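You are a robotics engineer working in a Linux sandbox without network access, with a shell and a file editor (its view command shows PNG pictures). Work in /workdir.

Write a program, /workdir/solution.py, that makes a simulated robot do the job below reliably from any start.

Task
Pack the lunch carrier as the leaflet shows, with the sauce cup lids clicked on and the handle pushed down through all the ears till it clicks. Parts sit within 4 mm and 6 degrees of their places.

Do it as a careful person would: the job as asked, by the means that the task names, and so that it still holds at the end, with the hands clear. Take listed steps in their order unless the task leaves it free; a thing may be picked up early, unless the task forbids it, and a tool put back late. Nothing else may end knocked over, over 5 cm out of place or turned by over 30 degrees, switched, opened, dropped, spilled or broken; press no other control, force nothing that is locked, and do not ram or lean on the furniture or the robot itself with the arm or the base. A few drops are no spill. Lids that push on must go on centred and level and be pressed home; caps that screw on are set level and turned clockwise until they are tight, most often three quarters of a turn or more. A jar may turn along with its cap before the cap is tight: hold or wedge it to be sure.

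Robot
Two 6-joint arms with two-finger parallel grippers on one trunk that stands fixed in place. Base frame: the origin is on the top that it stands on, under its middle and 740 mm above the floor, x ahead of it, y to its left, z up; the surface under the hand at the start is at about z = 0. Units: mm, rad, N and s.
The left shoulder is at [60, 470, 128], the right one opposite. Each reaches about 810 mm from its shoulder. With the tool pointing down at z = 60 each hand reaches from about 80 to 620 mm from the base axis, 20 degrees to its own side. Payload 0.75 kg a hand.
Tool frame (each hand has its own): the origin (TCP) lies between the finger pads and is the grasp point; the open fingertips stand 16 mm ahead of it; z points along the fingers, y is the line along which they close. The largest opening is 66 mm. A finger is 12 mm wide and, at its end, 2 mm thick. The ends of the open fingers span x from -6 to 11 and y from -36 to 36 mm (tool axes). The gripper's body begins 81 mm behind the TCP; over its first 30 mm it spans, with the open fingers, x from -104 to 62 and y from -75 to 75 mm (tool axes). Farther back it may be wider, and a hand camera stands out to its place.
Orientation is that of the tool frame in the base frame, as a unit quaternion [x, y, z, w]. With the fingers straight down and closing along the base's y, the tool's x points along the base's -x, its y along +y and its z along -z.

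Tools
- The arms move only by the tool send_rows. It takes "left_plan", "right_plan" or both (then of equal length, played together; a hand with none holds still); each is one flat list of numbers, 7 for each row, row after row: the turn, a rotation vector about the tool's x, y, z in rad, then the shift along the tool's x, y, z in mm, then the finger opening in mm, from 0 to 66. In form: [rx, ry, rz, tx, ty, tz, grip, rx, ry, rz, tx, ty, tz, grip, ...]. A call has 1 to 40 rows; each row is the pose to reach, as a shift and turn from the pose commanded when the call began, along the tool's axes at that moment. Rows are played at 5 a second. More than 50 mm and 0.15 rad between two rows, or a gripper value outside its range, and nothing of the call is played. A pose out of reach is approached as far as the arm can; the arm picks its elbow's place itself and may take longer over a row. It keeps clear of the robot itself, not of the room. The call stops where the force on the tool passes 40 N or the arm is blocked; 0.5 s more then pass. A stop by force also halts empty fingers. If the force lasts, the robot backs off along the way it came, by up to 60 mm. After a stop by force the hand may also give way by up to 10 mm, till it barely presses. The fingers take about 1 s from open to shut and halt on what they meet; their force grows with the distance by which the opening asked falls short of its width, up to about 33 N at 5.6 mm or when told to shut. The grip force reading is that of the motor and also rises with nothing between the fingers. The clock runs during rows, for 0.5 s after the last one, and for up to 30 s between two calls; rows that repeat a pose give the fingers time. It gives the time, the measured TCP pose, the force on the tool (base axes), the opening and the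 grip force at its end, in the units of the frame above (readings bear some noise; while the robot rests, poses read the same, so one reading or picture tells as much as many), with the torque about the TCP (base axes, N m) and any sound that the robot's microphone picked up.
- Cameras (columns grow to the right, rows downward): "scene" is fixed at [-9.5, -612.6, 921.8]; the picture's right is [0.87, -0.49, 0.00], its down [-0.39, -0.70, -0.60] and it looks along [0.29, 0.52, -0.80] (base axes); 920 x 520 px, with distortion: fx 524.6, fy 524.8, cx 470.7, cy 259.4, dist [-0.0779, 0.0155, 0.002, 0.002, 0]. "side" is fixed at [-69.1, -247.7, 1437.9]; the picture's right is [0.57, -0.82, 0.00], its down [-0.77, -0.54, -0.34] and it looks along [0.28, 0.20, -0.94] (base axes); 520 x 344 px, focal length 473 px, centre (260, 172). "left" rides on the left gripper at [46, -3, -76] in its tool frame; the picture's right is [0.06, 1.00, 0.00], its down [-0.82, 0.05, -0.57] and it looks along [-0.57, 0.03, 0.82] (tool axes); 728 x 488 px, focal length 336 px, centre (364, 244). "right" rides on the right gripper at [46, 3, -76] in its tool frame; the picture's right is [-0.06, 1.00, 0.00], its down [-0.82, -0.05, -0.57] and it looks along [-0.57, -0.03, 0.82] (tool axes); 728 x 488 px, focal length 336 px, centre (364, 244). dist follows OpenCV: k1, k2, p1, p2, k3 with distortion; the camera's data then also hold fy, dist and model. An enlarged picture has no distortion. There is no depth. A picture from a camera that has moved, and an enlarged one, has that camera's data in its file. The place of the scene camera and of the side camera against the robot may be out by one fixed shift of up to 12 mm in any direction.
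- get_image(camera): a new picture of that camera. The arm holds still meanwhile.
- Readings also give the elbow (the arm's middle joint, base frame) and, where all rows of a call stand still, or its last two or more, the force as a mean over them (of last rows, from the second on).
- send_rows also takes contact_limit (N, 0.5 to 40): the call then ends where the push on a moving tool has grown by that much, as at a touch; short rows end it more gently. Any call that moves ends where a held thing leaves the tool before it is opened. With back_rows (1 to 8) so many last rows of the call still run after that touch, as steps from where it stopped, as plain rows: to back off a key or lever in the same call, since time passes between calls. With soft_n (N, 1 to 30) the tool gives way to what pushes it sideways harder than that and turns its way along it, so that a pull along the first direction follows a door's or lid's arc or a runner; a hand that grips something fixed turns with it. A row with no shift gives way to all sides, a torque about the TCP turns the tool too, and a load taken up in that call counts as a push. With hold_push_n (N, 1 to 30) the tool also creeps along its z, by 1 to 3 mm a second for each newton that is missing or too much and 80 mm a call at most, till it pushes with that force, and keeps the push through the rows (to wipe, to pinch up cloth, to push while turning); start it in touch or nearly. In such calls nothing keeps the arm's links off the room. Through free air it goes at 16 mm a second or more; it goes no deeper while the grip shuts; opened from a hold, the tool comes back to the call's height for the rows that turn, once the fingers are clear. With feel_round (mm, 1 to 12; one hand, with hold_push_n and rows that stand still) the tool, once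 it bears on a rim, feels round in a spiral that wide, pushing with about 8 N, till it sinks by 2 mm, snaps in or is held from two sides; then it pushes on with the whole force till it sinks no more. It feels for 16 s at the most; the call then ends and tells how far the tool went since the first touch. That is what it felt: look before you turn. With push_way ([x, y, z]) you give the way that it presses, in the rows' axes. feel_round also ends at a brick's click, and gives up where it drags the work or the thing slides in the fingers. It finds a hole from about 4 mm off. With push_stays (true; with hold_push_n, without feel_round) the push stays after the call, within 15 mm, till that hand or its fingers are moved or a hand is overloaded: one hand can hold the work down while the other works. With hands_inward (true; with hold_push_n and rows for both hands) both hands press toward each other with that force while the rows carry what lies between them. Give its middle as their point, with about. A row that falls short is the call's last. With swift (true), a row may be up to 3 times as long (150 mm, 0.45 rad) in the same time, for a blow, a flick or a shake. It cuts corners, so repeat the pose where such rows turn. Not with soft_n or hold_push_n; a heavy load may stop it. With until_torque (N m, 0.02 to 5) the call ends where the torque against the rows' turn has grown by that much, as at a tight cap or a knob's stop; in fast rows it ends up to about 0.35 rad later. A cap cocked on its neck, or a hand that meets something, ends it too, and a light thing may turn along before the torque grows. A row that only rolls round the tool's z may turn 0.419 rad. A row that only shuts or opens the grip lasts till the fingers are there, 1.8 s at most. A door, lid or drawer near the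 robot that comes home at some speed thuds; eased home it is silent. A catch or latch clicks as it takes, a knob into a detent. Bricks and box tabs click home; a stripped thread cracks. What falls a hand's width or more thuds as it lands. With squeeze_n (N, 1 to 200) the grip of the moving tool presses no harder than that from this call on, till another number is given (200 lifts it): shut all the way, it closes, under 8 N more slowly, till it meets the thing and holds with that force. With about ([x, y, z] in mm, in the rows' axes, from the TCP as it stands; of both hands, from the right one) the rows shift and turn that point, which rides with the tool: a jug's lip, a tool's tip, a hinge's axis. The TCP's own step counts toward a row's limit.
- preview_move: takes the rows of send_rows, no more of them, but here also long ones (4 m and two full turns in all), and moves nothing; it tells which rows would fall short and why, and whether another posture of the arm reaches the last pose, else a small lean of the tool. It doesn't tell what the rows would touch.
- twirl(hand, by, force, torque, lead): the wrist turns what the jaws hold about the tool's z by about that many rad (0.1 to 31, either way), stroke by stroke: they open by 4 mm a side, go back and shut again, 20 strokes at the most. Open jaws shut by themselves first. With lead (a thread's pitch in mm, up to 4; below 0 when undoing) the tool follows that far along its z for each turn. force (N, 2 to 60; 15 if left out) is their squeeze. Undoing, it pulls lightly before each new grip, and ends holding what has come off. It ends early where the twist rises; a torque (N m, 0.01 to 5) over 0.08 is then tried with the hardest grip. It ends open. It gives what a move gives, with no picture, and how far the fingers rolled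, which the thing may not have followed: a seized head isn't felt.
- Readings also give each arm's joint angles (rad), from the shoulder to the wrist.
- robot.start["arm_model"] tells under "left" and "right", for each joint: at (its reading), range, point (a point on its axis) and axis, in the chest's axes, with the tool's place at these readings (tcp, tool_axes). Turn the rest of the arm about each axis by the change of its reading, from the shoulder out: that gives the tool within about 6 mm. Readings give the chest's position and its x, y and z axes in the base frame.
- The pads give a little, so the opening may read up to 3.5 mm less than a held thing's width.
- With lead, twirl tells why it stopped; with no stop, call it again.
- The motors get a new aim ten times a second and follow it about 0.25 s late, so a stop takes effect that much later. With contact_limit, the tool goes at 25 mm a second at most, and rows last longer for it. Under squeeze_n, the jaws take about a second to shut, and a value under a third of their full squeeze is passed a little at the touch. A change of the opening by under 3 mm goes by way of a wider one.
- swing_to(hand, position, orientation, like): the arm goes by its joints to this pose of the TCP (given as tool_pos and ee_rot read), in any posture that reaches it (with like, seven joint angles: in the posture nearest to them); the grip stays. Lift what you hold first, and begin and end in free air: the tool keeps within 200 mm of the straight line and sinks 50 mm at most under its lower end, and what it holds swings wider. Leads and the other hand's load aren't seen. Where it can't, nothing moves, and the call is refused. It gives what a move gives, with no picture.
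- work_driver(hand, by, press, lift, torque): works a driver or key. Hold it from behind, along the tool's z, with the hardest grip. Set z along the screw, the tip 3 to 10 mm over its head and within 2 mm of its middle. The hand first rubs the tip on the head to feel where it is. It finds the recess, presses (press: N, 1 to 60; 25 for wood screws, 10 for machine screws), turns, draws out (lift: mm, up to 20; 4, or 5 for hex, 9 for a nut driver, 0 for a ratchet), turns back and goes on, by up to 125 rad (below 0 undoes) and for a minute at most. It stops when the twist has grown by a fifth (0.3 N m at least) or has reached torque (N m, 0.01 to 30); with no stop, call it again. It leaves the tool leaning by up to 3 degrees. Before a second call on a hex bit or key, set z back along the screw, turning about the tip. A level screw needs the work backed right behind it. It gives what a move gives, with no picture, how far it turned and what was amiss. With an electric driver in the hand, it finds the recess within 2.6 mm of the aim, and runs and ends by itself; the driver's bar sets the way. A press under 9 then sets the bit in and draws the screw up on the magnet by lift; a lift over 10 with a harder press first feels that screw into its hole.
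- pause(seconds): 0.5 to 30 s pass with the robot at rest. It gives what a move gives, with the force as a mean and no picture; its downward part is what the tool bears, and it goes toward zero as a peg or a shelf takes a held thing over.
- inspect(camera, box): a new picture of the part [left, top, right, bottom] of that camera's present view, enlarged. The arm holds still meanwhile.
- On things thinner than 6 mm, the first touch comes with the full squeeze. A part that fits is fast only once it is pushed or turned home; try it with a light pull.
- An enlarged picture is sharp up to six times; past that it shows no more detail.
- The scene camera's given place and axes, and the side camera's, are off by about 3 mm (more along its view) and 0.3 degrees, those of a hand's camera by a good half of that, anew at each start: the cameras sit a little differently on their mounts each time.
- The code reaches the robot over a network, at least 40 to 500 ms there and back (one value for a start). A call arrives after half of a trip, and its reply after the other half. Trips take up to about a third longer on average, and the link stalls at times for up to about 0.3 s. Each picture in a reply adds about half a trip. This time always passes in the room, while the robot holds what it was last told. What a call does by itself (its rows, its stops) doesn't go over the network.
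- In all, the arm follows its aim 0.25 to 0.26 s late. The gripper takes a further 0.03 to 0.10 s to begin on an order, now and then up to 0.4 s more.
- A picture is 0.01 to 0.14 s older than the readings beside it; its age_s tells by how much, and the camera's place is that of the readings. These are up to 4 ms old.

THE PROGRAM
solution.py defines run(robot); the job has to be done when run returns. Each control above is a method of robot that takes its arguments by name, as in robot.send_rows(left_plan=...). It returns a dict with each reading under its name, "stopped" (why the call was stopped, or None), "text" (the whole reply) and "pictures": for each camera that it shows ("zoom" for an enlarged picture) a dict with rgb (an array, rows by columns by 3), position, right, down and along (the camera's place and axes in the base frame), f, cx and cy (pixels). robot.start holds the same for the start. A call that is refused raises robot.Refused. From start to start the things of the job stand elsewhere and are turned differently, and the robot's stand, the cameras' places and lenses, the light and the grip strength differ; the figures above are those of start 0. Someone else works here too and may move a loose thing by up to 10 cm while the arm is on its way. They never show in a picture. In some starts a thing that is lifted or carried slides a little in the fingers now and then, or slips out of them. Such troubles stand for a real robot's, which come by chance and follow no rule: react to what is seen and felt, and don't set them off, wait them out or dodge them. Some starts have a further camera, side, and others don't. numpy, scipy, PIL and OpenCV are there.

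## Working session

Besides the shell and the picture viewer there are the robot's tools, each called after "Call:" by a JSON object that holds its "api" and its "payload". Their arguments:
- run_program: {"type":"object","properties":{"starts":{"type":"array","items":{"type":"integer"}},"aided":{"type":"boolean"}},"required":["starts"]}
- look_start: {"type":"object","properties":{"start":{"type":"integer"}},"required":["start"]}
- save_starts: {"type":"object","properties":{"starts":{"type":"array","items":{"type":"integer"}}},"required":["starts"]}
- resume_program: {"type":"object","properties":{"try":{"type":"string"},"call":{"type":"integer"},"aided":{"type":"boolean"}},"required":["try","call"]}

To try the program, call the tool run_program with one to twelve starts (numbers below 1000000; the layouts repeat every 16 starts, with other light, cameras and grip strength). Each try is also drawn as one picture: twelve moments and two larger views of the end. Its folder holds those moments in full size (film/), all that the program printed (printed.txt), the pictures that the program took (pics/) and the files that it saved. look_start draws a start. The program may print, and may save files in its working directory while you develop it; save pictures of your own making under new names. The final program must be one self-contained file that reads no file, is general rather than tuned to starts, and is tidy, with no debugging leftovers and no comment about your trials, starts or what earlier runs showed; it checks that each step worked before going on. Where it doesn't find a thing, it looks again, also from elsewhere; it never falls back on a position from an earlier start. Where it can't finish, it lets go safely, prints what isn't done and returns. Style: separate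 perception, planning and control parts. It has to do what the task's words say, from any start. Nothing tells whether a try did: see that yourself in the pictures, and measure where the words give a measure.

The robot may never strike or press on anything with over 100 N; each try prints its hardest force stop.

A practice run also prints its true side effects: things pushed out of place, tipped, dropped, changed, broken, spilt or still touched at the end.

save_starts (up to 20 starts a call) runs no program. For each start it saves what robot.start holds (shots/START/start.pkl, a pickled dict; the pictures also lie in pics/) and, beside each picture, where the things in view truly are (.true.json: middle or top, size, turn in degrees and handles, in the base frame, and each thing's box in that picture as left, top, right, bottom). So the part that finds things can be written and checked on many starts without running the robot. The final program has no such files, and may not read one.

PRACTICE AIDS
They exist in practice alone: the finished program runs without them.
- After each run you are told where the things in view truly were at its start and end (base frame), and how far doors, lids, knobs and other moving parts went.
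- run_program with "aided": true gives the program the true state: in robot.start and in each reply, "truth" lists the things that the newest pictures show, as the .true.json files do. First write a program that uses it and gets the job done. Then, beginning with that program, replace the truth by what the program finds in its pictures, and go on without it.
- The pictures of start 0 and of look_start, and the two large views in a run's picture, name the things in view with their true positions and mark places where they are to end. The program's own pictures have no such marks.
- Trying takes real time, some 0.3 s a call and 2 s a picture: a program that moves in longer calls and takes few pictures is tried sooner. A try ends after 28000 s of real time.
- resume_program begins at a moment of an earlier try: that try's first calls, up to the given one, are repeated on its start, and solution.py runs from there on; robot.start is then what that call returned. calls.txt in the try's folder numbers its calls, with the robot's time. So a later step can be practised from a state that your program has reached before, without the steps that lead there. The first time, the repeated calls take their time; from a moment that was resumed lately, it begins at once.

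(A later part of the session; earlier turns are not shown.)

```bash
cd /workdir; cat src/40_plan.py
```

```text
# ======================================================================================
# Planning
# ======================================================================================

class Grasp:
    """How a kind of part is held: the tool's pose in the part's frame, and the fingers' figures.

    A lean is a pair of turns about the fingertips, round the tool's x and y. An upset part is taken
    with one of the leans and is the right way up, or falls so, at the lean called righting."""

    PAD_MIDDLE = 2.5
    SOME = (0, -0.25, 0.25, -0.47, 0.47)

    def __init__(self, tips, width, opening, weight, release=7.0, squeeze=200.0, leans=((0,), SOME), righting=None):
        self.tips, self.width, self.widest, self.weight = np.array(tips, float), width, opening, weight
        self.release, self.squeeze, self.righting = release, squeeze, righting
        self.leans = [(x, y) for x in leans[0] for y in leans[1]]

    def tool(self, lean=None):
        x, y = lean or self.leans[0]
        return pointing(self.tips, 0.0) @ Pose(R=rot((x, 0, 0)) @ rot((0, y, 0))) @ Pose((-self.PAD_MIDDLE, 0, -TIP))

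    def opening(self, lean=None):
        """How far the fingers open for it; a hand that leans otherwise than usual is short of room."""
        return self.width + 6 if lean else self.widest

    def fits(self, width):
        """Whether fingers that halt at this width hold the part."""
        return max(self.width - 6, 0.5) < width < self.width + 3


def grasp_of(part):
    shape, cramped = part.upset or part.shapes[0], part.packed
    if isinstance(shape, LyingCup):
        return Grasp((-2, 0, 15), 43, 62, 0.4, 18, 12, (Grasp.SOME, (0.55, 0.25, 0)), righting=(0, -1.0))
    if isinstance(shape, UpturnedCup):
        return Grasp((-4, 0, 11), 43, 62, 0.4, 6, 12, ((0,), (0.55,)), righting=(0, -1.0))
    if isinstance(shape, RollOnEdge):
        return Grasp((0, 0, 16.5), 30, 37, 0.3, 4, 12, ((0.75, *Grasp.SOME), Grasp.SOME), righting=(-0.8, 0))
    if isinstance(shape, RollOnBevel):
        return Grasp((0, 0, 14), 30, 40, 0.3, 4, 12, (Grasp.SOME, Grasp.SOME), righting=(shape.rolled, 0))
    if isinstance(shape, Tin) and shape.divided:
        return Grasp((0, 0, 26), 2, 10, 2.0, 8) if cramped else Grasp((0, 0, 22), 2, 20, 2.0, 14)
    if isinstance(shape, Tin):
        return Grasp((0, Tin.RIM, 33), 3, 18, 2.5, 12)
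    if isinstance(shape, Cup):
        return Grasp((0, 0, 22), 43, 52 if cramped else 62, 0.4, squeeze=7)
    if isinstance(shape, CupLid):
        return Grasp((0, 0, 4.5), 50, 58 if cramped else 66, 0.1)
    if isinstance(shape, Roll) and cramped:
        return Grasp((0, 0, 16.5), 28, 34, 0.3, 4, 7)
    if isinstance(shape, Roll):
        return Grasp((0, 0, 12.5), 30, 42, 0.3, 4, 12, (Grasp.SOME, Grasp.SOME))
    if isinstance(shape, TinLid):
        return Grasp((0, 0, 19), 24, 50, 1.0, 20)
    lean = 0.6 * part.arm.outward
    return Grasp((0, 13 * np.sin(lean), shape.level - 13 * np.cos(lean)), 18, 50, 1.2, 25, leans=((-lean,), (0,)))


def hand_points(opening):
    """Points on the gripper's body and fingers in the tool frame."""
    widths = {-106: 30, -85: 32, -64: 32, -43: 36, -23: 77, -8: 77, 8: 77, 23: 77, 44: 30, 65: 20}
    body = [(x, y, z) for x, half in widths.items() for y in np.linspace(-half, half, 2 + half // 10)
            for z in (-78, -110, -145)]
    return np.vstack([body, *finger_points(opening)])


class Planner:
    """Chooses grasps, places and ways that keep the arms clear of everything."""

    ENOUGH, PADDING, TOUCH = 25.0, 4.0, 1000.0
    RAIL_ENDS = np.array([(x, y, -78.0) for x in (-27, 27) for y in (-77, 77)])
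    # Poses of the left hand, mirrored for the right: place, heading of the camera, lean and its heading.
    SURVEY = [((300, 330, 280), 90, 0, 0), ((340, 300, 290), 0, 12, 0), ((130, 240, 290), 0, 12, 90),
              ((280, 165, 290), -90, 0, 0), ((380, 150, 290), -165, 22, -45)]
    SURVEY_SHIFTS = [(0, 0, 0), (30, 60, -35), (-25, 110, -20)]

    def __init__(self, scene, arms):
        self.scene, self.arms, self.surveys = scene, arms, 0
        feet = [(*arm.chain.shoulder[:2], top, radius) for arm in arms for top, radius in ((18, 115), (170, 82))]
        self.fixed = np.array([(0, 0, 2000, MAST[2]), (0, 0, 90, 55), *feet], float)

    def room(self, points, without=()):
        """How far each point is from the nearest obstacle."""
        columns = np.vstack([self.fixed, self.scene.columns(without)])
        beside = np.linalg.norm(points[:, None, :2] - columns[:, :2], axis=-1) - columns[:, 3]
        room = np.maximum(beside, points[:, 2:] - columns[:, 2]).min(1)
        if self.scene.leaflet:
            x, y, z = (self.scene.leaflet.inv @ points).T
            room = np.minimum(room, np.max([abs(y) - 240, z - 270, 0.45 * z - 0.89 * x], 0))
        return room

    def clearance(self, arm, q, opening, without=(), floor=-np.inf):
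        """The least room round the hand, the forearm and what the hand holds, also toward the arm's shoulder."""
        tool, (elbow, wrist) = arm.model.tool(q), arm.chain.frames(q)[1][[2, 4]]
        points = tool @ np.vstack([hand_points(opening)]
                                  + ([arm.held.grip @ arm.held.shape.hull()] if arm.held else []))
        return min(self.room(points, without).min(), points[:, 2].min() - floor,
                   np.linalg.norm(arm.chain.tool(q) @ self.RAIL_ENDS - arm.chain.shoulder, axis=1).min() - 112,
                   self.room(np.linspace(wrist, elbow, 8)[:5], without).min() - 40)

    def is_clear(self, arm, pose, without=(), room=ENOUGH):
        """Whether the arm reaches the pose and has room there with its fingers wide open."""
        q = arm.model.joints(pose)
        return q is not None and self.clearance(arm, q, OPEN, without) > room

    def way_back(self, arm):
        """How far the hand has to draw back before it may open wide."""
        return next((way for way in (45, 75, 105) if self.is_clear(arm, arm.pose.backed(way), room=10)), 45)

    def merit(self, arm, pose, opening, without=()):
        """How safely the arm takes a pose; far below zero if it would touch something."""
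        q = arm.model.joints(pose)
        if q is None:
            return -np.inf
        room = self.clearance(arm, q, opening, without)
        return (min(room, 35) - self.TOUCH * (room < -self.PADDING) - 2 * abs(q[5])
                - 100 * max(0.3 - arm.chain.margin(q), 0) - 50 * (arm.model.joints(pose.raised(75)) is None))

    def face(self, arm, part):
        """Turns the part's frame, as far as its symmetry allows, to where it is best gripped.

        The part is given a lean only where the hand does not get at it in the usual way."""
        part.lean = None
        if part.packed:
            if part.askew and part.shape.round:
                part.pose = min(map(part.pose.turned, np.linspace(-1.5, 1.5, 21)), key=lambda frame: abs(frame.R[2, 0]))
            return
        grasp = grasp_of(part)
        frames = [part.pose.turned(turn) for turn in part.shape.like_turns()]

        def way(frame, lean):
            tool = frame @ grasp.tool(lean)
            failures = sum(np.linalg.norm(tool.twist_to(other) * (1, 1, 1, 60, 60, 60)) < 12
                           for other in part.tried_grasps)
            unusual = np.linalg.norm(grasp.tool().twist_to(grasp.tool(lean))[3:])
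            return self.merit(arm, tool, grasp.opening(lean), [part]) - 100 * unusual - 10 * failures ** 2, frame, lean

        ways = [way(frame, None) for frame in frames]
        if max(merit for merit, _, _ in ways) < -self.TOUCH / 2 or len(part.tried_grasps) > 1:
            ways += [way(frame, lean) for frame in frames for lean in grasp.leans[1:]]
        merit, part.pose, part.lean = max(ways, key=lambda way: way[0])
        if merit < -self.TOUCH / 2:
            part.pose = None
            raise Trouble(f"the {arm.side} hand does not get at the {part.name}")

    @staticmethod
    def grasp_pose(part):
        """The tool's pose for the grasp.

        The squeeze levels a tilted tin lid. In a tin both fingers keep to the roll's side of the divider."""
        pose = part.pose
        if isinstance(part.shape, TinLid):
            pose = Pose.flat(pose @ TinLid.KNOB - TinLid.KNOB, pose.yaw)
        if isinstance(part.shape, PackedRoll):
            across = (part.tin.pose.inv @ pose.p)[1]
            pose = Pose(pose.p + part.tin.pose.R[:, 1] * np.sign(across) * max(24.5 - abs(across), 0), pose.R)
        return pose @ grasp_of(part).tool(part.lean)

    def turn_seat(self, arm, height):
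        """Turns the held part's place, as far as its symmetry allows, to where the arm reaches it best."""
        part = arm.held
        turns = np.radians(np.arange(0, 360, 30 if part is self.scene.lid else 180))
        poses = [part.place.turned(turn).raised(height) @ part.grip.inv for turn in turns]
        part.seat = part.seat.turned(turns[np.argmax([self.merit(arm, pose, arm.width) for pose in poses])])

    def arm_for(self, part):
        if part.packed and part.arm:
            return part.arm
        return min(self.arms, key=lambda arm: np.hypot(*(part.pose.p - arm.chain.shoulder)[:2]))

    def survey_poses(self):
        """Poses for both hands from which they see the table, other ones at each call."""
        shift = self.SURVEY_SHIFTS[self.surveys % len(self.SURVEY_SHIFTS)]
        self.surveys += 1
        return [[pointing(np.add(place, shift) * (1, arm.outward, 1),
                          *np.radians(angles) * (arm.outward, 1, arm.outward))
                 for arm in self.arms] for place, *angles in self.SURVEY]

    def over_work(self, arm):
        """A pose from which the hand's camera sees into the carrier."""
        over = pointing(self.scene.work_level.p, arm.pose.yaw + np.pi) @ Pose((20, 0, 0))
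        return next((pose for pose in map(over.raised, range(190, 90, -15))
                     if arm.model.joints(pose) is not None), arm.pose)

    def overlook(self, arm, part):
        """A pose above the grasp from which the hand's camera sees the whole part."""
        grasp = self.grasp_pose(part)
        over = Pose(np.r_[part.pose.p[:2], grasp.p[2]], grasp.R) @ Pose((0.35 * part.shape.radius, 0, 0))
        poses = map(over.raised if part is self.scene.handle else over.backed,
                    np.arange(45 + 2 * part.shape.radius, 40, -15.0))
        return next((pose for pose in poses if arm.model.joints(pose) is not None), grasp.raised(50))

    def slant_overlooks(self, arm, part):
        """Poses from which the hand's camera sees the part from both its sides, as far as there is room."""
        over, poses = part.pose.inv @ self.overlook(arm, part), []
        for side in (-1, 1):
            tried = [part.pose @ Pose(R=rot((side * slant, 0, 0))) @ over for slant in (0.5, 0.4, 0.3)]
            poses += [pose for pose in tried if self.is_clear(arm, pose)][:1]
        return poses

    def lookout(self, arm):
        """A pose out of the other arm's way from which the hand's camera sees the work."""
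        place = self.scene.work_level.p * (1, 1, 0.8) + (10, 345 * arm.outward, 255)
        return pointing(place, -arm.outward * np.pi / 2, 0.26)

    def side_lookouts(self, arm):
        """Poses from which the hand's camera sees the handle over the carrier; the last faces its broad side."""
        carrier, poses = self.scene.tins[0].pose, {}
        for turn in np.arange(-0.45, 1.0, 0.1):
            side = carrier.yaw + np.pi / 2 * np.sign(arm.outward * np.cos(carrier.yaw)) + arm.outward * turn
            pose = pointing(carrier.p + 320 * heading(side) + 320 * UP, side + np.pi, 0.5)
            if self.is_clear(arm, pose.raised(15)) and turn < min(poses, default=1) + 1.2:
                poses[turn] = pose
        if not poses:
            raise Trouble(f"the {arm.side} hand finds no view of the handle")
        return [poses[turn] for turn in (max(poses), min(poses), min(poses, key=lambda turn: abs(turn - 0.17)))]

    def is_free(self, spot):
        return self.room(spot.p[None] - 99 * UP)[0] > Tin.radius + 5

    def work_spot(self, tin):
        """A free place for the carrier that both arms reach well, turned for the arm that sets the handle."""
        places = level_grid((150, 340, -110, 90), 0, 5.0).reshape(-1, 3)
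        setter = self.arm_for(self.scene.handle)
        cost = np.interp(self.room(places - 99 * UP, [tin]) - Tin.radius, (5, 12, 24, 45), (2000, 300, 84, 0))
        cost += (0.1 * np.linalg.norm(places - tin.pose.p, axis=1)
                 + 2 * np.maximum(200 - np.linalg.norm(places, axis=1), 0))
        for arm in self.arms:
            far = np.linalg.norm((places - arm.chain.shoulder)[:, :2], axis=1)
            cost += 0.05 * np.maximum(far - 480, 0) ** 2
        place = places[cost.argmin()]
        return Pose.flat(place, np.arctan2(*(place - setter.chain.shoulder)[1::-1]) - np.pi / 2)

    def resting_place(self, arm):
        """A pose on the table at which to let go of the held part, so that it can be taken in the usual way."""
        part, grasp, attitude = arm.held, grasp_of(arm.held), Pose()
        if not part.upset and not part.lean and part.pose.p[2] < part.shape.foot + 5:
            return part.pose
        if part.upset:
            attitude = grasp.tool(grasp.righting) @ part.grip
            attitude = attitude.raised(2.5 - (attitude @ part.shape.BODY)[:, 2].min())

        def merit(frame):
            tools = (pointing(grasp.tips + TIP * UP, 0.0), attitude @ part.grip.inv)
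            return min(self.merit(arm, frame @ tool, OPEN) for tool in tools)

        places = self.scene.bare[self.room(self.scene.bare - 99 * UP) > part.shape.radius + 30]
        for place in sorted(places, key=lambda place: np.linalg.norm(place - part.pose.p)):
            frame = max((Pose.flat(place, part.pose.yaw + turn) for turn in np.arange(0, 6.2, 0.785)), key=merit)
            if merit(frame) > 20:
                return frame @ attitude
        return part.pose

    def route(self, arm, goal):
        """Legs of joint angles that lead to the goal: up and in, across, then out and down."""
        end = arm.model.joints(goal)
        if end is None:
            raise Trouble(f"the {arm.side} arm does not reach that far")
        start, opening = arm.pose, max(arm.width, arm.opening)
        enough = min([self.ENOUGH] + [self.clearance(arm, q, opening, floor=0) - 3 for q in (arm.q, end)])

        def drawn_in(pose, height, reach):
            out = (pose.p - arm.chain.shoulder) * (1, 1, 0)
            nearer = Pose(pose.p - unit(out) * max(np.linalg.norm(out) - reach, 0), pose.R)
            return nearer.raised(max(height - pose.p[2], 0))

        def length(stops):
            return np.linalg.norm(np.diff([pose.p for pose in (start, *stops, goal)], axis=0), axis=1).sum()

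        lowest, best = min(start.p[2], goal.p[2]), (-np.inf, None)
        ways = [(drawn_in(start, height, reach), drawn_in(goal, height, reach))
                for height in np.arange(lowest, max(lowest, 380) + 1, 35) for reach in (999, 430, 340, 250)]
        for first, second in sorted(ways, key=length):
            if arm.model.joints(first) is None or arm.model.joints(second) is None:
                continue
            up, down = arm.line(first), arm.line(second, end)[::-1] + [end]
            across = list(np.linspace(up[-1], down[0], 3 + int(abs((down[0] - up[-1]) * (20, 20, 15, 8, 8, 5)).max())))
            room = min(self.clearance(arm, q, opening, floor=0) for q in up + across + down)
            if room > best[0]:
                best = room, [up, across, down]
            if room >= enough:
                break
        if best[0] < min(enough, 5):
            raise Trouble(f"the {arm.side} arm finds no clear way")
        return best[1]
```

```bash
cd /workdir; cat src/50_control.py; grep -n "class Roll" -A70 src/30_parts.py | head -130
```

```text
# ======================================================================================
# Control
# ======================================================================================

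class Arm:
    """Moves one soft arm to true poses, allowing for its joints' sag and friction."""

    STIFFNESS = np.array([43.0, 265.0, 227.0, 78.0, 37.0, 10.0])
    FINEST = np.array([0.6, 0.8, 0.8, 1.2, 1.2, 2.5]) / 1000

    def __init__(self, robot, side):
        self.robot, self.side = robot, side
        start = robot.start
        self.chain = Chain(start["arm_model"][side], np.array(start["chest position"]))
        self.outward = np.sign(self.chain.shoulder[1])
        self.opening, self.load, self.heard = OPEN, 0.0, ""
        self.held = self.partner = self.view = None
        self.surprise = np.zeros((3, 6))
        self.take(start)
        self.model = Calibration(self.chain, self.chain.tool(self.q).inv @ View(start["pictures"][side]).pose)
        self.aim = self.q - self._lag(self.q, np.zeros(6, int))

    def take(self, reply):
        """Joins the pose and joint readings of a reply into one set of joint angles."""
        q = np.array(reply[self.side + "_joint angles"])[Chain.JOINTS]
        read = Pose(reply[self.side + "_tool_pos"], Rotation.from_quat(reply[self.side + "_ee_rot"]).as_matrix())
        tool, J = self.chain.jacobian(q)
        gain = J.T / np.r_[[0.1] * 3, [0.001] * 3] ** 2
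        self.q = q + np.linalg.solve(gain @ J + np.eye(6) / 0.0006 ** 2, gain @ tool.twist_to(read))
        self.width = reply[self.side + "_width"]

    @property
    def pose(self):
        return self.model.tool(self.q)

    @property
    def goal(self):
        """The pose at which the held part is in its place."""
        return self.held.place @ self.held.grip.inv

    @property
    def limbs(self):
        """Clouds of points round the upper arm, the forearm and the hand."""
        shoulder, elbow, wrist = self.chain.frames(self.q)[1][[1, 2, 4]]
        return rod(shoulder, elbow, 42), rod(elbow, wrist, 45), np.vstack([wrist, self.pose @ hand_points(self.width)])

    @property
    def heard_click(self):
        return "snap" in self.heard or "click" in self.heard

    @property
    def heard_slip(self):
        return "left the tool" in self.heard

    def _give(self, q, newtons, point=(0, 0, 0)):
        """How far the joints give way under a downward force at a point of the tool."""
        tool, points, axes = self.chain.frames(q)
        return newtons * (axes * np.cross(UP, tool @ point - points)).sum(1) / 1000 / self.STIFFNESS

    def _lag(self, q, way):
        """Where the joints come to rest against their aim after moving this way (-1, 0 or 1 each)."""
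        friction = np.array([5.0, 4.5 + 1.3 * abs(self.chain.weight_torques(q)[1]), 7.5, 3.0, 4.0, 5.0]) / 1000
        sag = np.array([0, 1, 1, 0, 0, 0]) * (0.004 + friction)
        return sag - way * friction + self._give(q, self.load) + self.surprise[way, np.arange(6)]

    def aims_along(self, legs, pace=1.0):
        """Aims that lead smoothly along legs (lists of joint angles), and the way each joint goes last."""
        aims, last, lag, way = [], self.q, self.q - self.aim, np.zeros(6, int)
        for number, leg in enumerate(legs):
            path = np.array([last, *leg])
            tools = [self.chain.tool(q) for q in path]
            twists = [a.twist_to(b) for a, b in zip(tools, tools[1:])]
            run = np.cumsum([0] + [1e-6 + max(np.linalg.norm(t[:3]), 320 * np.linalg.norm(t[3:])) for t in twists])
            if run[-1] < 1 and (aims or number < len(legs) - 1):
                continue
            count = int(max(4 + np.sqrt(run[-1]) / pace, 2 + run[-1] / 26))
            moving = np.ptp(path, axis=0) > self.FINEST
            for share in np.sin(np.linspace(0, np.pi / 2, count + 1)[1:]) ** 2:
                q = np.where(moving, [np.interp(share * run[-1], run, angles) for angles in path.T], last)
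                way = np.where(moving, np.sign(q - last), way).astype(int)
                lag = lag + 0.4 * moving * (self._lag(q, way) - lag)
                aims.append(q - lag)
                last = q
        return aims, way

    def adapt(self, goal, way, before):
        """Learns from where a free move ended."""
        miss = (self.q - goal) * (way != 0)
        stuck = (way != 0) & ((self.q - before) * way < 0.3 * abs(goal - before))
        miss = np.clip(0.35 * miss - 0.001 * way * stuck, -0.004, 0.004)
        self.surprise += 0.4 * miss
        self.surprise[way, np.arange(6)] += 0.6 * miss
        self.surprise = np.clip(self.surprise, -0.025, 0.025)

    def rows(self, aims):
        origin = self.chain.tool(self.aim).inv
        steps = [origin @ self.chain.tool(aim) for aim in aims]
        return [float(v) for step in steps for v in (*rotvec(step.R), *step.p, self.opening)]

    def stopped_at(self, aims):
        """The aim that holds after a stop: the one on the way that lies nearest to the tool."""
        tool = self.chain.tool(self.q - self._lag(self.q, np.zeros(6, int)))
        on_the_way = np.vstack([np.linspace(a, b, 12) for a, b in zip([self.aim, *aims], aims)])
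        return min(on_the_way,
                   key=lambda aim: np.linalg.norm(self.chain.tool(aim).twist_to(tool) * (1, 1, 1, 50, 50, 50)))

    def line(self, goal, start=None):
        """Joint angles along the straight way to a pose."""
        path = [self.q if start is None else start]
        start = self.model.tool(path[0])
        twist = start.twist_to(goal)
        count = 1 + int(max(np.linalg.norm(twist[:3]) / 15, np.linalg.norm(twist[3:]) / 0.12))
        for i in range(count):
            path.append(self.model.joints(start.moved(twist * (i + 1) / count), path[-1]))
            if path[-1] is None:
                raise Trouble(f"the {self.side} arm does not reach that far")
        return path[1:]

    def go(self, *goals, pace=1.0, free=True):
        """Moves in straight lines through poses; free tells that nothing is touched."""
        legs = [self.line(goals[0])]
        for goal in goals[1:]:
            legs.append(self.line(goal, legs[-1][-1]))
        follow({self: legs}, pace, free)
        if free and np.linalg.norm(self.miss(goals[-1])) > 20:
            raise Trouble(f"something is in the way of the {self.side} hand")

    def miss(self, goal, point=(0, 0, 0)):
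        """How far a point of the tool is from where it would be at the goal."""
        return self.pose @ point - goal @ point

    def aside(self, goal):
        """How far the tool, or the foot of what it holds, is beside where it would be at the goal."""
        points = self.held.grip @ self.held.shape.feet() if self.held else np.zeros((1, 3))
        return np.hypot(*self.miss(goal, points)[:, :2].T).max()

    def settle(self, goal, within=0.8, tries=6):
        """Comes down to a pose, again and again till it ends near enough."""
        for _ in range(tries):
            self.go(*([goal] if self.miss(goal)[2] > 5 else [goal.raised(9), goal]))
            if self.aside(goal) < within:
                return

    def sink_to(self, goal):
        """Goes straight down to the height of a pose, touching what is in the way."""
        self.go(self.pose.raised(-self.miss(goal)[2]), free=False)

    def lower(self, goal):
        """Sinks toward the height of a pose in short steps, till something is in the way."""
        height = self.miss(goal)[2]
        for left in np.linspace(height, 0, 2 + int(abs(height) / 10))[1:]:
            self.sink_to(goal.raised(left))
            if self.miss(goal)[2] > left + 4:
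                return

    def press(self, newtons, point=(0, 0, 0)):
        """Presses down harder by so much with a point of the tool."""
        give = self._give(self.q, newtons, point)
        play({self: [self.aim + give * share for share in (*np.linspace(0, 1, 4 + int(abs(newtons) / 3))[1:], 1)]})

    def grip(self, opening, squeeze=200.0):
        self.opening = min(opening, OPEN)
        play({self: [self.aim] * 2}, squeeze_n=squeeze)

    def withdraw(self, opening, way=45):
        """Opens the fingers that far and draws them back within reach; they open fully in the next move."""
        self.load = 0.0
        self.grip(opening)
        while way > 0 and self.model.joints(self.pose.backed(way)) is None:
            way -= 5
        if way > 0:
            self.go(self.pose.backed(way))
        self.opening = OPEN

    def look(self, table):
        """A picture of the hand's camera with its true pose, which also refines the calibration."""
        reply = self.robot.pause(seconds=0.5)
        self.take(reply)
        self.partner.take(reply)
        view = self._view(self.robot.get_image(camera=self.side)["pictures"][self.side])
        covariance = table.register(view, self.model.expect_camera(self.q)[1])
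        if covariance is not None:
            self.model.learn(self.q, view.pose, covariance)
        view.pose = self.pose @ self.model.mount()
        if view.wood is None:
            view.wood = table.wood
        self.view = view
        return view

    def look_closely(self, points):
        """An enlarged picture of what lies at these points."""
        box = self.view.within(self.view.pose @ (self.pose @ self.model.mount()).inv).box_around(points)
        return self._view(self.robot.inspect(camera=self.side, box=box)["pictures"]["zoom"])

    def _view(self, picture):
        view = View(picture)
        view.pose, view.wood = self.pose @ self.model.mount(), self.view and self.view.wood
        view.hide_fingers(self.pose, self.width)
        return view


def play(aims, **options):
    """Plays rows for one or both arms together; aims maps each arm to its list."""
    length = max(len(own) for own in aims.values())
    first = next(iter(aims))
    for start in range(0, length, 40):
        part = {arm: (own + own[-1:] * (length - len(own)))[start:start + 40] for arm, own in aims.items()}
        reply = first.robot.send_rows(**{arm.side + "_plan": arm.rows(own) for arm, own in part.items()}, **options)
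        stopped = reply["stopped"] or "out of reach" in reply["text"] and "a pose is out of reach"
        for arm in (first, first.partner):
            arm.take(reply)
        for arm, own in part.items():
            arm.aim = arm.q if "now the measured one" in reply["text"] else arm.stopped_at(own) if stopped else own[-1]
            arm.heard += reply["text"]
        if stopped:
            raise Trouble(stopped)


def follow(legs, pace=1.0, free=True):
    """Leads one or both arms along their ways; legs maps each arm to its lists of joint angles."""
    plans = {arm: (arm.q, *arm.aims_along(own, pace)) for arm, own in legs.items()}
    play({arm: aims for arm, (_, aims, _) in plans.items()})
    if free:
        for arm, (before, _, way) in plans.items():
            arm.adapt(legs[arm][-1][-1], way, before)


415:class Roll(Shape):
416-    """A spring roll; its x axis runs along it. Lying flat it is wider than FLAT."""
417-
418-    radius, height, level = 38.0, 25.0, 14.0
419-    play_in_hand = (3, 0.2, 2, 1e-4, 0.05, 0.003)
420-    TONE, DISH, FLAT = "crust", 4.0, 28.5
421-    BODY = spindle([(10, 15), (31, 14.8), (35.5, 13), (38, 6)], 12.5, 25 / 30)
422-
423-    def columns(self):
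424-        return np.array([[x, 0, self.height, 17] for x in (-24, 0, 24)])
425-
426-    def score(self, chart):
427-        return chart.bar(chart.tone(self.TONE), 68, 22, 8)
428-
429-    def outline(self, eye):
430-        return [Edge.silhouette(self.BODY, eye, self.TONE)]
431-
432-    def rest(self, pose, views):
433-        """The pose at the height of what the roll lies on: the pale dish or the table."""
434-        beside = pose @ Edge.strokes([[(-25, y, 0), (25, y, 0)] for y in (-28, 28)], "").points
435-        reads = [view.read(tone(view, "pale"), view.project(beside)[None]) for view in views]
436-        pale = sum(values[seen].sum() for values, seen in reads) > 0.3 * sum(seen.sum() for _, seen in reads)
437-        return pose.raised(self.DISH * pale - pose.p[2])
438-
439-    def fit(self, pose, views, *how):
440-        """Allows for a roll that is propped up on the rim of the dish."""
441-        lying, share, covariance = fit_outline(self, pose, views, *how)
442-        free, best, _ = fit_outline(self, lying, views, (4, 4, 3, 0.02, 0.05, 0.06))
443-        propped = best > share + 0.1 and free.p[2] > lying.p[2]
444-        return Pose.flat(free.p, free.yaw) if propped else lying, max(share, best), covariance
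445-
446-
447:class RollOnEdge(Roll):
448-    height, level = 30.0, 17.0
449-    BODY = (Roll.BODY - 12.5 * UP)[:, [0, 2, 1]] + 15 * UP
450-
451-
452:class RollOnBevel(Roll):
453-    """A roll that has come to rest rolled by this angle, between its flat side and its edge."""
454-
455-    height, level = 28.0, 16.0
456-
457-    def __init__(self, rolled):
458-        self.rolled = rolled
459-        self.BODY = Pose(13.6 * UP, rot((rolled, 0, 0))) @ (Roll.BODY - 12.5 * UP)
460-
461-    def like_turns(self):
462-        return [0.0]
463-
464-
465-class PackedRoll(Roll):
466-    TONE = "golden"
467-    BODY = spindle([(10, 15), (31, 14.8), (36, 12.5)], 12.5, 25 / 30)
468-    rest, fit = Shape.rest, Shape.fit
469-
470-
471-class Handle(Shape):
472-    """The carrier's handle; its origin lies between the tips of its legs and its x axis runs through them."""
473-
474-    radius, height, level, least, foot, clicks = 66.0, 194.0, 184.5, 0.35, 10.0, True
475-    SEAT = 19.0
476-    GRIP = spindle([(0, 9.5), (25, 9.2), (52, 7.5)], level)
477-
478-    LEGS = np.array([[(x + dx, sign * y, z) for y, z in ((2, 0), (7, 15), (7, 184)) for sign in (-1, 1)
479-                      for dx in (-1.25, 1.25)] for x in (-64.75, 64.75)])
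480-    BAR = np.array([(x, y, z) for x in (-63.5, 63.5) for y in (-7, 7) for z in (153.5, 156)])
481-
482-    def hull(self):
483-        return np.array([(x, y, z) for x in (-66, 66) for y in (-7, 7) for z in (0, 100, self.height)], float)
484-
485-    def columns(self):
486-        return np.array([[x, 0, self.height, 16] for x in np.linspace(-56, 56, 6)])
487-
488-    def score(self, chart):
489-        return chart.bar(chart.tone("rosewood"), 104, 15, 8)
490-
491-    def outline(self, eye):
492-        return [Edge.silhouette(self.GRIP, eye, "rosewood")]
493-
494-
495-class WholeHandle(Handle):
496-    """The handle with its legs, which mirror their surroundings and show only by their edges."""
497-
498-    def steel(self, eye):
499-        return [Edge.silhouette(body, eye, "contrast", 90, line=0.5, least=0.1) for body in (*self.LEGS, self.BAR)]
500-
501-    def outline(self, eye):
502-        return super().outline(eye) + self.steel(eye)
503-
504-    def swing(self, pose, views):
505-        """The pose swung about the grip to where the legs show best."""
506-        pivot = UP * self.level
507-        swings = rot(np.radians([(x, y, 0) for x in np.arange(-12, 12.1, 0.3) for y in np.arange(-6, 6.1, 0.2)]))
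508-        score = 0.0
509-        for view in views:
510-            points = np.vstack([edge.points for edge in self.steel(pose.inv @ view.pose.p)[:2]])
511-            swung = pose @ ((points - pivot) @ swings.transpose(0, 2, 1) + pivot)
512-            values, seen = view.read(tone(view, "contrast"), view.project(swung))
513-            score += (np.minimum(values, 1.0) * seen).sum(1)
514-        return pose @ Pose(pivot, swings[np.argmax(score)]) @ Pose(-pivot)
515-
516-
517-UPSETS = {Cup: (LyingCup(), UpturnedCup()), Roll: (RollOnEdge(), RollOnBevel(0.7), RollOnBevel(-0.7))}
518-
519-
520-def candidates(shape, views, area=WORK_AREA, foot=0.0):
521-    """Poses at which the pictures show the shape, each with its score, the likeliest first."""
522-    chart = Map(views, area, foot + shape.level, shape.step)
```

```bash
cd /workdir; ls runs | tail -6; d=$(ls -d runs/041_* | head -1); ls $d | head -30; cat $d/printed.txt | cut -c1-200 | head -40; cat dev/t42.py; cat dev/harness.py
```

```text
040_start2
040_start7
041_start1
041_start11
041_start14
041_start7
calls.txt
film
film.png
log.pkl
log.txt
pics
printed.txt
solution.py
state0.pkl
state113.pkl
state119.pkl
state135.pkl
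state141.pkl
state145.pkl
state165.pkl
state171.pkl
state187.pkl
state193.pkl
state210.pkl
state216.pkl
state235.pkl
state241.pkl
state271.pkl
state288.pkl
state294.pkl
state307.pkl
state33.pkl
state64.pkl
state93.pkl
Trying again: stopped in row 5 (right hand): the held thing left the tool; the commanded pose is now the measured one
Trying again: the spring roll is not to be seen
Trying again: stopped in row 5 (right hand): the held thing left the tool; the commanded pose is now the measured one
Trying again: stopped in row 6 (right hand): the held thing left the tool; the commanded pose is now the measured one
Trying again: the right arm does not reach that far
Trying again: the right arm does not reach that far
Trying again: the right arm does not reach that far
The right hand may not be clear: the right arm does not reach that far
Stopped: the right arm does not reach that far. Not done: spring roll, yellow tin, tin lid, carrier handle.
sur 1 6 7 rec 7 rec rec 7 rec 7 rec 7 rec 7 rec 7 8 rec 8 rec rec rec | calls 310 real 750
import sys, glob
src = ''.join(open(f).read() for f in sorted(glob.glob('src/*.py'))) + open('dev/harness.py').read()
exec(src); print = builtins.print
class R: Refused = KeyError
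SPY = R()
job, _ = Un(open('runs/035_start48/state402.pkl', 'rb')).load()
part = job.scene.in_order[6]; pl = job.planner; arm = part.arm
print(len(part.tried_grasps))
pl.face(arm, part); g = grasp_of(part); tool = part.pose @ g.tool(part.lean); q = arm.model.joints(tool)
print(part.name, part.pose.p, np.degrees(tool.yaw), part.lean, pl.clearance(arm, q, g.opening(part.lean), [part]))
h = job.scene.handle
print('handle columns in tool', tool.inv @ (h.pose @ h.shape.columns()[:, :3]))
L = pickle.load(open('runs/035_start48/log.pkl', 'rb'))
for n, name, kw, r in L['log'][413:428]:
    if name == 'send_rows':
        arm.take(r); print(n, P(arm.pose), r['right_wrist_force'], 'handle ends in tool', arm.pose.inv @ (h.pose @ h.shape.columns()[[0, -1], :3]).ravel().reshape(2, 3))
print('handle est', P(h.pose), 'roll est', P(part.pose))
for n, name, kw, r in L['log'][410:445]:
    if name in ('get_image', 'inspect'): print(n, [(t['name'], t['centre'], t['size'], t['yaw'], t['tilt'], t.get('handles')) for t in r['truth'] if t['name'] in ('carrier handle',) or t['name'] == 'spring roll' and t['centre'][0] > 330])
import pickle, time, traceback, os, io
np.set_printoptions(suppress=True, linewidth=200, precision=1)
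import builtins
def print(*a):
    with open('log.txt', 'a') as f: builtins.print(*a, file=f)
    if str(a[0]).startswith(('Trying', 'Stopped', 'The ')): builtins.print(str(a[0])[:150])
class Spy:
    def __init__(s, robot):
        s._r = robot; s.start = robot.start; s.Refused = robot.Refused; s.n = 0; s.log = []; s.truth = robot.start.get('truth'); s.t = 0; s.last = None
    def __getattr__(s, name):
        f = getattr(s._r, name)
        def call(**kw):
            s.n += 1
            r = f(**kw); d = dict(r); d.pop('pictures', None)
            s.log.append((s.n, name, kw, d)); s.t = r.get('time', s.t)
            if 'time' in r: s.last = r
            if r.get('pictures') and r.get('truth'): s.truth = r['truth']
            odd = [l for l in r['text'].split('\n') if l and not l.startswith(('time', 'left_', 'right_', 'chest', 'left joints', 'right joints', 'truth'))]
            if odd and not r.get('pictures'): print('   #%d' % s.n, ' | '.join(odd)[:300])
            return r
        return call
import zlib; IDS = {}; SPY = None; VIEWS = []; FITS = []
def P(p): return '%s yaw %.1f tilt %s' % (p.p, np.degrees(p.yaw), np.degrees(p.R[:2, 2]))
def view_id(v):
    key = zlib.crc32(np.ascontiguousarray(v.rgb[::7, ::7]))
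    if key not in IDS:
        IDS[key] = len(VIEWS)
        VIEWS.append(dict(rgb=cv2.imencode('.png', v.rgb)[1].ravel(), f=v.focal, c=v.centre, p=v.pose.p, R=v.pose.R, free=cv2.imencode('.png', v.free)[1].ravel(), wood=v.wood, n=SPY.n, truth=SPY.truth))
    return IDS[key]
_fit = fit_outline
def fit_outline(shape, pose, views, spread, *a, **k):
    out = _fit(shape, pose, views, spread, *a, **k)
    FITS.append(dict(shape=(type(shape).__name__, dict(shape.__dict__)), pose=(pose.p, pose.R), out=(out[0].p, out[0].R), views=[(view_id(v), v.pose.p, v.pose.R) for v in views], spread=spread, a=a, k=k, share=out[1], n=SPY.n))
    d = pose.twist_to(out[0])
    if len(views) < 8: print('   fit%d %s v%d share %.2f moved %s %s -> %s' % (len(FITS) - 1, type(shape).__name__, len(views), out[1], d[:3], np.degrees(d[3:]), out[0].p))
    return out
def traced(cls, name, after):
    f = getattr(cls, name)
    def g(self, *a, **k):
        r = f(self, *a, **k); after(self, r, *a, **k); return r
    setattr(cls, name, g)
def held(arm):
    if not arm.held: return ''
    tr = ' '.join('%s%s/%d/%d' % (t['name'][:2], [int(c) for c in t['centre']], t['yaw'], t['tilt']) for t in (SPY.last.get('truth') or []) if t['name'].endswith('tin') or t['name'] == 'carrier handle') if 'handle' in arm.held.name else ''
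    return ' held ' + P(arm.held.place.inv @ arm.pose @ arm.held.grip) + ' F %s ' % SPY.last[arm.side + '_wrist_force'] + tr
traced(Arm, 'go', lambda s, r, *g, **k: print('   go #%d miss %s%s' % (SPY.n, s.miss(g[-1]), held(s))))
traced(Arm, 'grip', lambda s, r, *a, **k: print('   grip #%d %s width %.1f force %.1f' % (SPY.n, s.side, s.width, SPY.last[s.side + '_grip_force'])))
traced(Arm, 'press', lambda s, r, *a, **k: print('   press #%d %.0f %s' % (SPY.n, a[0], held(s))))
_adapt = Arm.adapt; ADAPT = []
def adapt(s, goal, way, before):
    ADAPT.append(dict(n=SPY.n, side=s.side, goal=goal, way=way, before=before, q=s.q, aim=s.aim, load=s.load, surprise=s.surprise.copy(), held=s.held and s.held.name)); _adapt(s, goal, way, before)
Arm.adapt = adapt
_learn = Calibration.learn; LEARN = []
def learn(s, q, cam, cov):
    d = s.expect_camera(q)[0].twist_to(cam); LEARN.append((s.chain.shoulder[1] > 0, q, cam.p, cam.R, cov, d, SPY.n)); _learn(s, q, cam, cov)
Calibration.learn = learn
class Pk(pickle.Pickler):
    def persistent_id(s, o):
        if isinstance(o, Spy): return 'robot'
        if isinstance(o, type) and globals().get(o.__name__) is o and o.__module__ == Pose.__module__: return o.__name__
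class Un(pickle.Unpickler):
    def persistent_load(s, i): return SPY if i == 'robot' else G[i]
G = dict(globals())
def report(job):
    tr = SPY.truth or []
    base = [t for t in tr if t['name'] == job.scene.top.name]
    if base:
        B = Pose.flat(base[0]['centre'][:2] + [0], np.radians(base[0]['yaw']))
        print('  TRUE', '; '.join('%s %s yaw %.0f tilt %s' % (t['name'], B.inv @ t['centre'], np.degrees(wrap(np.radians(t['yaw']) - B.yaw, np.pi)), t.get('tilt')) for t in tr if np.hypot(*(B.inv @ t['centre'])[:2]) < 70))
    B = job.scene.top.pose.raised(-job.scene.top.pose.p[2])
    print('  SEEN', '; '.join('%s %s yaw %.1f' % (p.name, (B.inv @ p.pose).p, np.degrees(wrap(p.pose.yaw - B.yaw, np.pi))) for p in job.scene.parts if p.packed))
_advance = Job.advance; _run = run
class Enough(BaseException): pass
def advance(job):
    job.count = i = getattr(job, 'count', -1) + 1
    for a in job.arms:
        if a.view: a.view.tones = {}
    Pk(open('state%d.pkl' % SPY.n, 'wb')).dump((job, SPY.n))
    todo = job.scene.to_do(); k = job.scene.in_order.index(todo[0]) + 1 if todo else 0
    what = 'recover' if job.troubled else 'survey' if job.scene.missing() else '%d %s' % (k, todo[0].name)
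    if k > LAST and what[0].isdigit(): raise Enough
    print('STEP %s after call %d t=%.0f cpu %.0f' % (what, SPY.n, SPY.t, time.process_time())); STEPS.append(what.split()[0][:3])
    _advance(job)
    if job.scene.top.pose: report(job)
Job.advance = advance; STEPS = []
def trouble_init(s, *a):
    Exception.__init__(s, *a); print('   TROUBLE', a, [f.name for f in traceback.extract_stack()[-7:-1]])
Trouble.__init__ = trouble_init
_work = Job.work
def work(job):
    try: _work(job)
    except Exception: print(traceback.format_exc()); raise
Job.work = work
def run(robot):
    global SPY, Job
    SPY = Spy(robot); t0 = time.time()
    try:
        if RESUME:
            job, SPY.n = Un(open('/workdir/runs/%s/state%d.pkl' % RESUME, 'rb')).load()
            Job.__init__ = lambda s, r: s.__dict__.update(job.__dict__)
        _run(SPY)
    except Enough: pass
    finally:
        builtins.print(' '.join(STEPS), '| calls', SPY.n, 'real', int(time.time() - t0))
        pickle.dump(dict(log=SPY.log, views=VIEWS, fits=FITS, learn=LEARN, adapt=ADAPT), open('log.pkl', 'wb'))
import sys
```

```bash
cd /workdir; cat src/35_scene.py
```

```text
def square(pose, reach):
    return np.add.outer(pose.p[:2], (-reach, reach)).ravel()


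def find_leaflet(views):
    """The middle of the leaflet's foot, with x pointing away from the robot, or None."""
    chart = Map(views, (480, 700, -550, 550), 0.0, 4.0)
    pale, (x, y), best = chart.tone("pale"), chart.offsets(210), (0.35, None)
    for turn in np.radians(np.arange(-24, 25, 3)):
        beyond = np.where(abs(y * np.cos(turn) - x * np.sin(turn)) < 205, x * np.cos(turn) + y * np.sin(turn), 99)
        score = chart.mean(pale, abs(beyond - 12) < 12, 0.8) - chart.mean(pale, abs(beyond + 12) < 12, 0.5)
        if score.max() > best[0]:
            best = score.max(), Pose.flat(chart.grid.reshape(-1, 3)[score.argmax()], turn)
    return best[1]


def find_bare_places(views):
    """Points well within the work area with no dish or other pale thing round them."""
    chart = Map(views, np.add(WORK_AREA, (130, -130, 130, -130)), 0.0, 4.0)
    bare = (chart.ring(chart.tone("pale"), 0, 45) < 0.15) & (chart.ring(chart.seen, 0, 45, 1.0) > 0.9)
    return chart.grid[::3, ::3][bare[::3, ::3]].astype(float)


class Part:
    """A thing of the job: where it belongs, and where it stands or how it sits in a hand.

    It is packed from when it enters the carrier, even if it is still held.
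    After a fall it may be upset, which is the shape that it then shows, or lie askew on the carrier."""

    def __init__(self, name, shape, base=None, seat=(0, 0, 0), turn=0.0, packed_shape=None, tin=None):
        self.name, self.shapes = name, (shape, packed_shape or shape)
        self.base, self.seat, self.tin = base, Pose.flat(seat, turn), tin
        self.pose = self.grip = self.arm = self.cover = self.upset = None
        self.packed = self.clicked = self.askew = self.fell = False
        self.lean, self.tried_grasps, self.tries = None, [], 0

    @property
    def shape(self):
        return self.upset or self.shapes[self.packed]

    @property
    def place(self):
        """Where it belongs; a lid that has clicked takes its cup along to the cup's place."""
        if self.base is None:
            return self.seat
        return (self.base.place if self.clicked and self.tin else self.base.pose) @ self.seat

    def sits(self, slack):
        """Whether it is in its place; a slack of 1 allows as much as the task does."""
        if self.cover and (self.cover.clicked or self.cover.packed and not self.cover.grip):
            return True
        if not self.packed or self.grip or self.askew or self.fell or self.shape.clicks and not self.clicked:
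            return False
        turn = 0.0 if self.shape.round else abs(wrap(self.pose.yaw - self.place.yaw, np.pi))
        return not self.base or (gap(self.pose, self.place) < 4 * slack
                                 and np.degrees(turn) < (6 if self.tin else 3) * slack)

    @property
    def done(self):
        given_up = self.tries >= 5 and self.packed and not self.grip and self.clicked == self.shape.clicks
        return given_up or self.sits(0.9 if self.tries >= 3 or self.cover and self.cover.tries else 0.7)

    def sight(self, views):
        return [view.into(self.tin) for view in views] if self.packed and self.tin else views

    def refit(self, views, guess=None, least=None):
        """Refines the pose of the standing part; tells how well the pictures show it there, 0 if not."""
        loose = self.packed and self.askew and not self.clicked
        spread = (4, 4, *((5, 0.1, 0.1) if loose else (1e-3, 1e-4, 1e-4)), 1e-4 if self.shape.round else 0.06)
        guess = self.shape.rest(guess or self.pose, views)
        pose, share, covariance = self.shape.fit(guess, self.sight(views), spread)
        if share < (least or self.shape.enough) or covariance[0, 0] + covariance[1, 1] > (3 if loose else 1.5) ** 2:
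            return 0.0
        turn = (self.pose or pose).yaw - pose.yaw
        pose = pose if loose else Pose.flat(pose.p, pose.yaw)
        self.pose = pose.turned(turn if self.shape.round else turn - wrap(turn, np.pi))
        return share

    def refit_side(self, views):
        """Notes which of its sides the part lies on, as the pictures show it best."""
        def share(upset):
            self.upset = upset
            return self.refit(views, guess)

        guess = self.pose
        return share(max((None, *UPSETS[type(self.shapes[0])]), key=share))

    def refit_grip(self, views):
        """Refines how the part sits in the hand, from pictures told in the tool's frame."""
        best, shape = (0.35, None), self.shapes[self.packed or isinstance(self.shape, Handle)]
        for doubt, reaches, cost in ((0.1, (1.5, 1.5), 0.0), (1, (5, 2.5, 1.5), 0.04), (3, (14, 8, 5, 2.5, 1.5), 0.12)):
            if best[0] < 0.9 - cost:
                grip, share, _ = fit_outline(shape, self.grip, views, np.multiply(doubt, shape.play_in_hand), reaches)
                if share - cost > best[0]:
                    best = share - cost, grip
        self.grip = best[1] or self.grip
        return best[1] is not None

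    def find_legs(self, views):
        """Finds how the whole handle sits in the hand, from pictures told in the tool's frame."""
        top, whole = self.shapes
        grip = fit_outline(top, self.grip, views, (4, 4, 4, 1e-3, 1e-3, 1e-3), (8, 4, 2))[0]
        grip, share, _ = fit_outline(whole, whole.swing(grip, views), views, (3, 3, 3, 0.03, 0.03, 0.03), (2.5, 1.5, 1))
        if share < 0.45:
            raise Trouble("the legs of the handle are not to be seen")
        self.grip = grip


class Scene:
    """All the parts, as the leaflet arranges them, and what else stands on the table."""

    def __init__(self):
        on_top = UP * Tin.PITCH
        teal = Part("teal tin", Tin("teal"), seat=(220, 0, 0))
        cream = Part("cream tin", Tin("pale"), teal, on_top)
        yellow = Part("yellow tin", Tin("yellow", divided=False), cream, on_top)
        cups = [Part("sauce cup", Cup(), teal, (0, y, Tin.FLOOR), np.pi / 2, PackedCup(), teal) for y in (28.3, -28.3)]
        for cup in cups:
            cup.cover = Part("sauce cup lid", CupLid(), cup, UP * CupLid.SEAT, tin=teal)
        cup_lids = [cup.cover for cup in cups]
        rolls = [Part("spring roll", Roll(), cream, (0, y, Tin.FLOOR), 0.0, PackedRoll(), cream) for y in (24, -24)]
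        self.lid = Part("tin lid", TinLid(), yellow, on_top)
        self.handle = Part("carrier handle", Handle(), yellow, UP * Handle.SEAT - 2 * on_top, 0.0, WholeHandle())
        self.tins = [teal, cream, yellow]
        self.in_order = [teal, *cups, *cup_lids, cream, *rolls, yellow, self.lid, self.handle]
        self.parts = [teal, yellow, cream, self.handle, self.lid, *cup_lids, *cups, *rolls]
        self.leaflet = self.holder = self.bare = None

    @property
    def top(self):
        """The highest tin of the carrier."""
        return self.tins[max(sum(tin.packed and not tin.grip for tin in self.tins) - 1, 0)]

    @property
    def crown(self):
        """The carrier's highest tin, or its lid once that is on."""
        return self.lid if self.lid.packed and not self.lid.grip else self.top

    @property
    def work_level(self):
        return self.top.pose if self.top.packed and not self.top.grip else self.top.seat

    def to_do(self):
        return [part for part in self.in_order[self.in_order.index(self.crown):] if not part.done]

    def doubtful(self):
        return [part for part in self.in_order if part.packed and not part.sits(1.0)]

    def missing(self):
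        return [part for part in self.to_do() if part.pose is None]

    def columns(self, without=()):
        """Upright cylinders round all that stands on the table, as rows of x, y, top and radius."""
        bodies = [(part.pose, part.shape.columns()) for part in self.parts
                  if part.pose and not part.grip and part not in without]
        if self.holder:
            bodies.append((self.holder, np.array([[x, y, 50, 21] for x in np.linspace(-75, 75, 9) for y in (-18, 18)])))
        return np.vstack([np.zeros((0, 4))] + [np.c_[pose @ rows[:, :3], rows[:, 3]] for pose, rows in bodies])

    def search(self, part, views, area=WORK_AREA):
        """Looks for the part in an area, leaving out the places of other parts."""
        shape, views = part.shape, part.sight(views)
        others = self.columns([other for other in self.parts
                               if other is part or part.packed and other.name != part.name])
        for _, pose in candidates(shape, views, area, part.pose.p[2] if part.packed else shape.foot):
            if (np.hypot(*(others[:, :2] - pose.p[:2]).T) < others[:, 3] + 8).any() and part is not self.handle:
                continue
            if part.pose is None and part in self.tins and shape.likeness(pose, views) < 0.12:
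                continue
            pose = shape.fit(pose, views, (5, 5, 0.1, 1e-4, 1e-4, 0.1), (8.0, 4.0))[0]
            share = part.refit(views, shape.turn(pose, views))
            if share:
                return share
        return 0.0

    def search_fallen(self, part, views):
        """Looks for the part in each of the ways in which it may lie upset."""
        found = [(0.0, None, None)]
        for upset in UPSETS.get(type(part.shapes[0]), ()):
            part.pose, part.upset = None, upset
            found.append((self.search(part, views), part.pose, upset))
        _, part.pose, part.upset = max(found, key=lambda one: one[0])

    def follow(self, part, views):
        """Finds the part again, at its place or as far off as somebody may have moved it."""
        area = square(part.pose, 35 if part.packed and part.tin else 140)
        return part.refit(views) or not part.upset and self.search(part, views, area)

    def find(self, part, views):
        """Like follow, but a part that is not seen counts as missing."""
        if not self.follow(part, views):
            if not any(other.base is part and other.packed for other in self.parts) and not part.clicked:
                part.pose, part.packed = None, False
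            raise Trouble(f"the {part.name} is not to be seen")

    def refresh(self, views):
        for part in self.parts:
            if part.pose and not part.packed and not part.grip:
                self.follow(part, views)

    def survey(self, views):
        """Looks for all missing parts; the tins come first, and are then blanked out of the pictures."""
        self.leaflet = self.leaflet or find_leaflet(views[4:])
        self.bare = find_bare_places(views)
        self.refresh(views)
        for part in self.parts:
            if part.pose is None:
                part.upset = None
                if not self.search(part, views) and part.arm:
                    self.search_fallen(part, views)
            if part in self.tins and part.pose and not part.grip:
                for view in views:
                    view.hide(part.pose @ part.shape.hull(), border=1)
        if self.handle.pose and not self.handle.grip and not self.handle.packed:
            self.holder = self.handle.pose.raised(-Handle.foot)

    def follow_carrier(self, views):
        """Finds the carrier again; all that sits in it has moved along."""
        crown = self.crown
        before = crown.pose
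        self.find(crown, views)
        for part in self.in_order:
            if part.packed and not part.grip and part is not crown and not crown.askew:
                part.pose = crown.pose @ before.inv @ part.pose

    def search_carrier(self, part, view):
        """Looks from above for a missing part in the carrier; a tin or the tin lid may be perched on the rim."""
        area = square(self.crown.pose, 45 if part.tin else 70)
        part.pose, part.packed, part.askew = part.place.raised(0 if part.tin else 5), True, not part.tin
        if not self.search(part, [view], area):
            part.pose, part.packed = None, False

    def check_carrier(self, views):
        """Goes over the carrier and all that lies open in it, where a missing part may lie too."""
        for part in reversed(self.missing()):
            if self.crown in (part.base, part.tin) and part.base.pose:
                self.search_carrier(part, views[0])
        crown = self.crown
        if crown.base:
            pose = fit_outline(crown.shape, crown.pose, views, (3, 3, 3, 0.05, 0.05, 0.05), (8, 5, 2.5, 1.5))[0]
            level = crown.place.p[2]
            crown.askew = gap(pose, crown.place) > 8 or pose.tilt > 0.03 and pose.p[2] > level + 0.7
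            crown.pose = pose if crown.askew else Pose.flat((*crown.pose.p[:2], level), crown.pose.yaw)
        self.follow_carrier(views)
        for part in self.in_order:
            if part.packed and part.tin is crown and not (part.cover and part.cover.packed) and not crown.askew:
                self.find(part, views)
                if part.clicked:
                    part.base.pose = part.pose @ part.seat.inv

    def check_handle(self, views):
        """Notes whether the handle stands at its full depth."""
        handle = self.handle
        pose, share, _ = fit_outline(handle.shape, handle.place, views, (2, 2, 3, 0.02, 0.02, 0.02))
        handle.pose, handle.askew = handle.place, share < 0.3 or pose.p[2] > handle.place.p[2] + 4
```

```bash
cd /workdir; grep -n "TROUBLE\|STEP" runs/041_start1/log.txt | tail -12 | cut -c1-220; grep -n "TROUBLE\|STEP" runs/041_start11/log.txt | tail -12 | cut -c1-220;  ls runs/041_start11/state* runs/041_start7/state* | xargs -n1 basename | tr '\n' ' '
```

```text
276:STEP 8 spring roll after call 271 t=468 cpu 29
294:   TROUBLE ('let fall',) ['advance', 'advance', 'pack', 'put_in', 'bring', 'carry']
297:STEP recover after call 288 t=503 cpu 30
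308:STEP 8 spring roll after call 294 t=510 cpu 30
320:   TROUBLE ('the right arm does not reach that far',) ['advance', 'advance', 'pack', 'free_hand', 'travel', 'route']
324:STEP recover after call 307 t=531 cpu 32
325:   TROUBLE ('the right arm does not reach that far',) ['advance', 'advance', 'recover', 'free_hand', 'travel', 'route']
329:STEP recover after call 307 t=531 cpu 32
330:   TROUBLE ('the right arm does not reach that far',) ['advance', 'advance', 'recover', 'free_hand', 'travel', 'route']
334:STEP recover after call 307 t=531 cpu 32
335:   TROUBLE ('the right arm does not reach that far',) ['advance', 'advance', 'recover', 'free_hand', 'travel', 'route']
362:   TROUBLE ('the right arm does not reach that far',) ['run', 'run', 'stand_clear', 'free_hand', 'travel', 'route']
58:STEP 7 spring roll after call 96 t=160 cpu 23
75:   TROUBLE ('let fall',) ['advance', 'advance', 'pack', 'put_in', 'bring', 'carry']
78:STEP recover after call 115 t=199 cpu 24
88:STEP 7 spring roll after call 121 t=206 cpu 24
103:   TROUBLE ('a pose is out of reach',) ['free_hand', 'settle', 'g', 'go', 'follow', 'play']
107:STEP recover after call 139 t=248 cpu 27
109:   TROUBLE ('a pose is out of reach',) ['free_hand', 'settle', 'g', 'go', 'follow', 'play']
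113:STEP recover after call 141 t=255 cpu 27
115:   TROUBLE ('a pose is out of reach',) ['free_hand', 'settle', 'g', 'go', 'follow', 'play']
119:STEP recover after call 143 t=262 cpu 28
121:   TROUBLE ('a pose is out of reach',) ['free_hand', 'settle', 'g', 'go', 'follow', 'play']
157:   TROUBLE ('a pose is out of reach',) ['free_hand', 'settle', 'g', 'go', 'follow', 'play']
state0.pkl state115.pkl state121.pkl state139.pkl state141.pkl state143.pkl state33.pkl state64.pkl state96.pkl state0.pkl state136.pkl state155.pkl state161.pkl state178.pkl state184.pkl state204.pkl state210.pkl state227.pkl state33.pkl state67.pkl state99.pkl 
```

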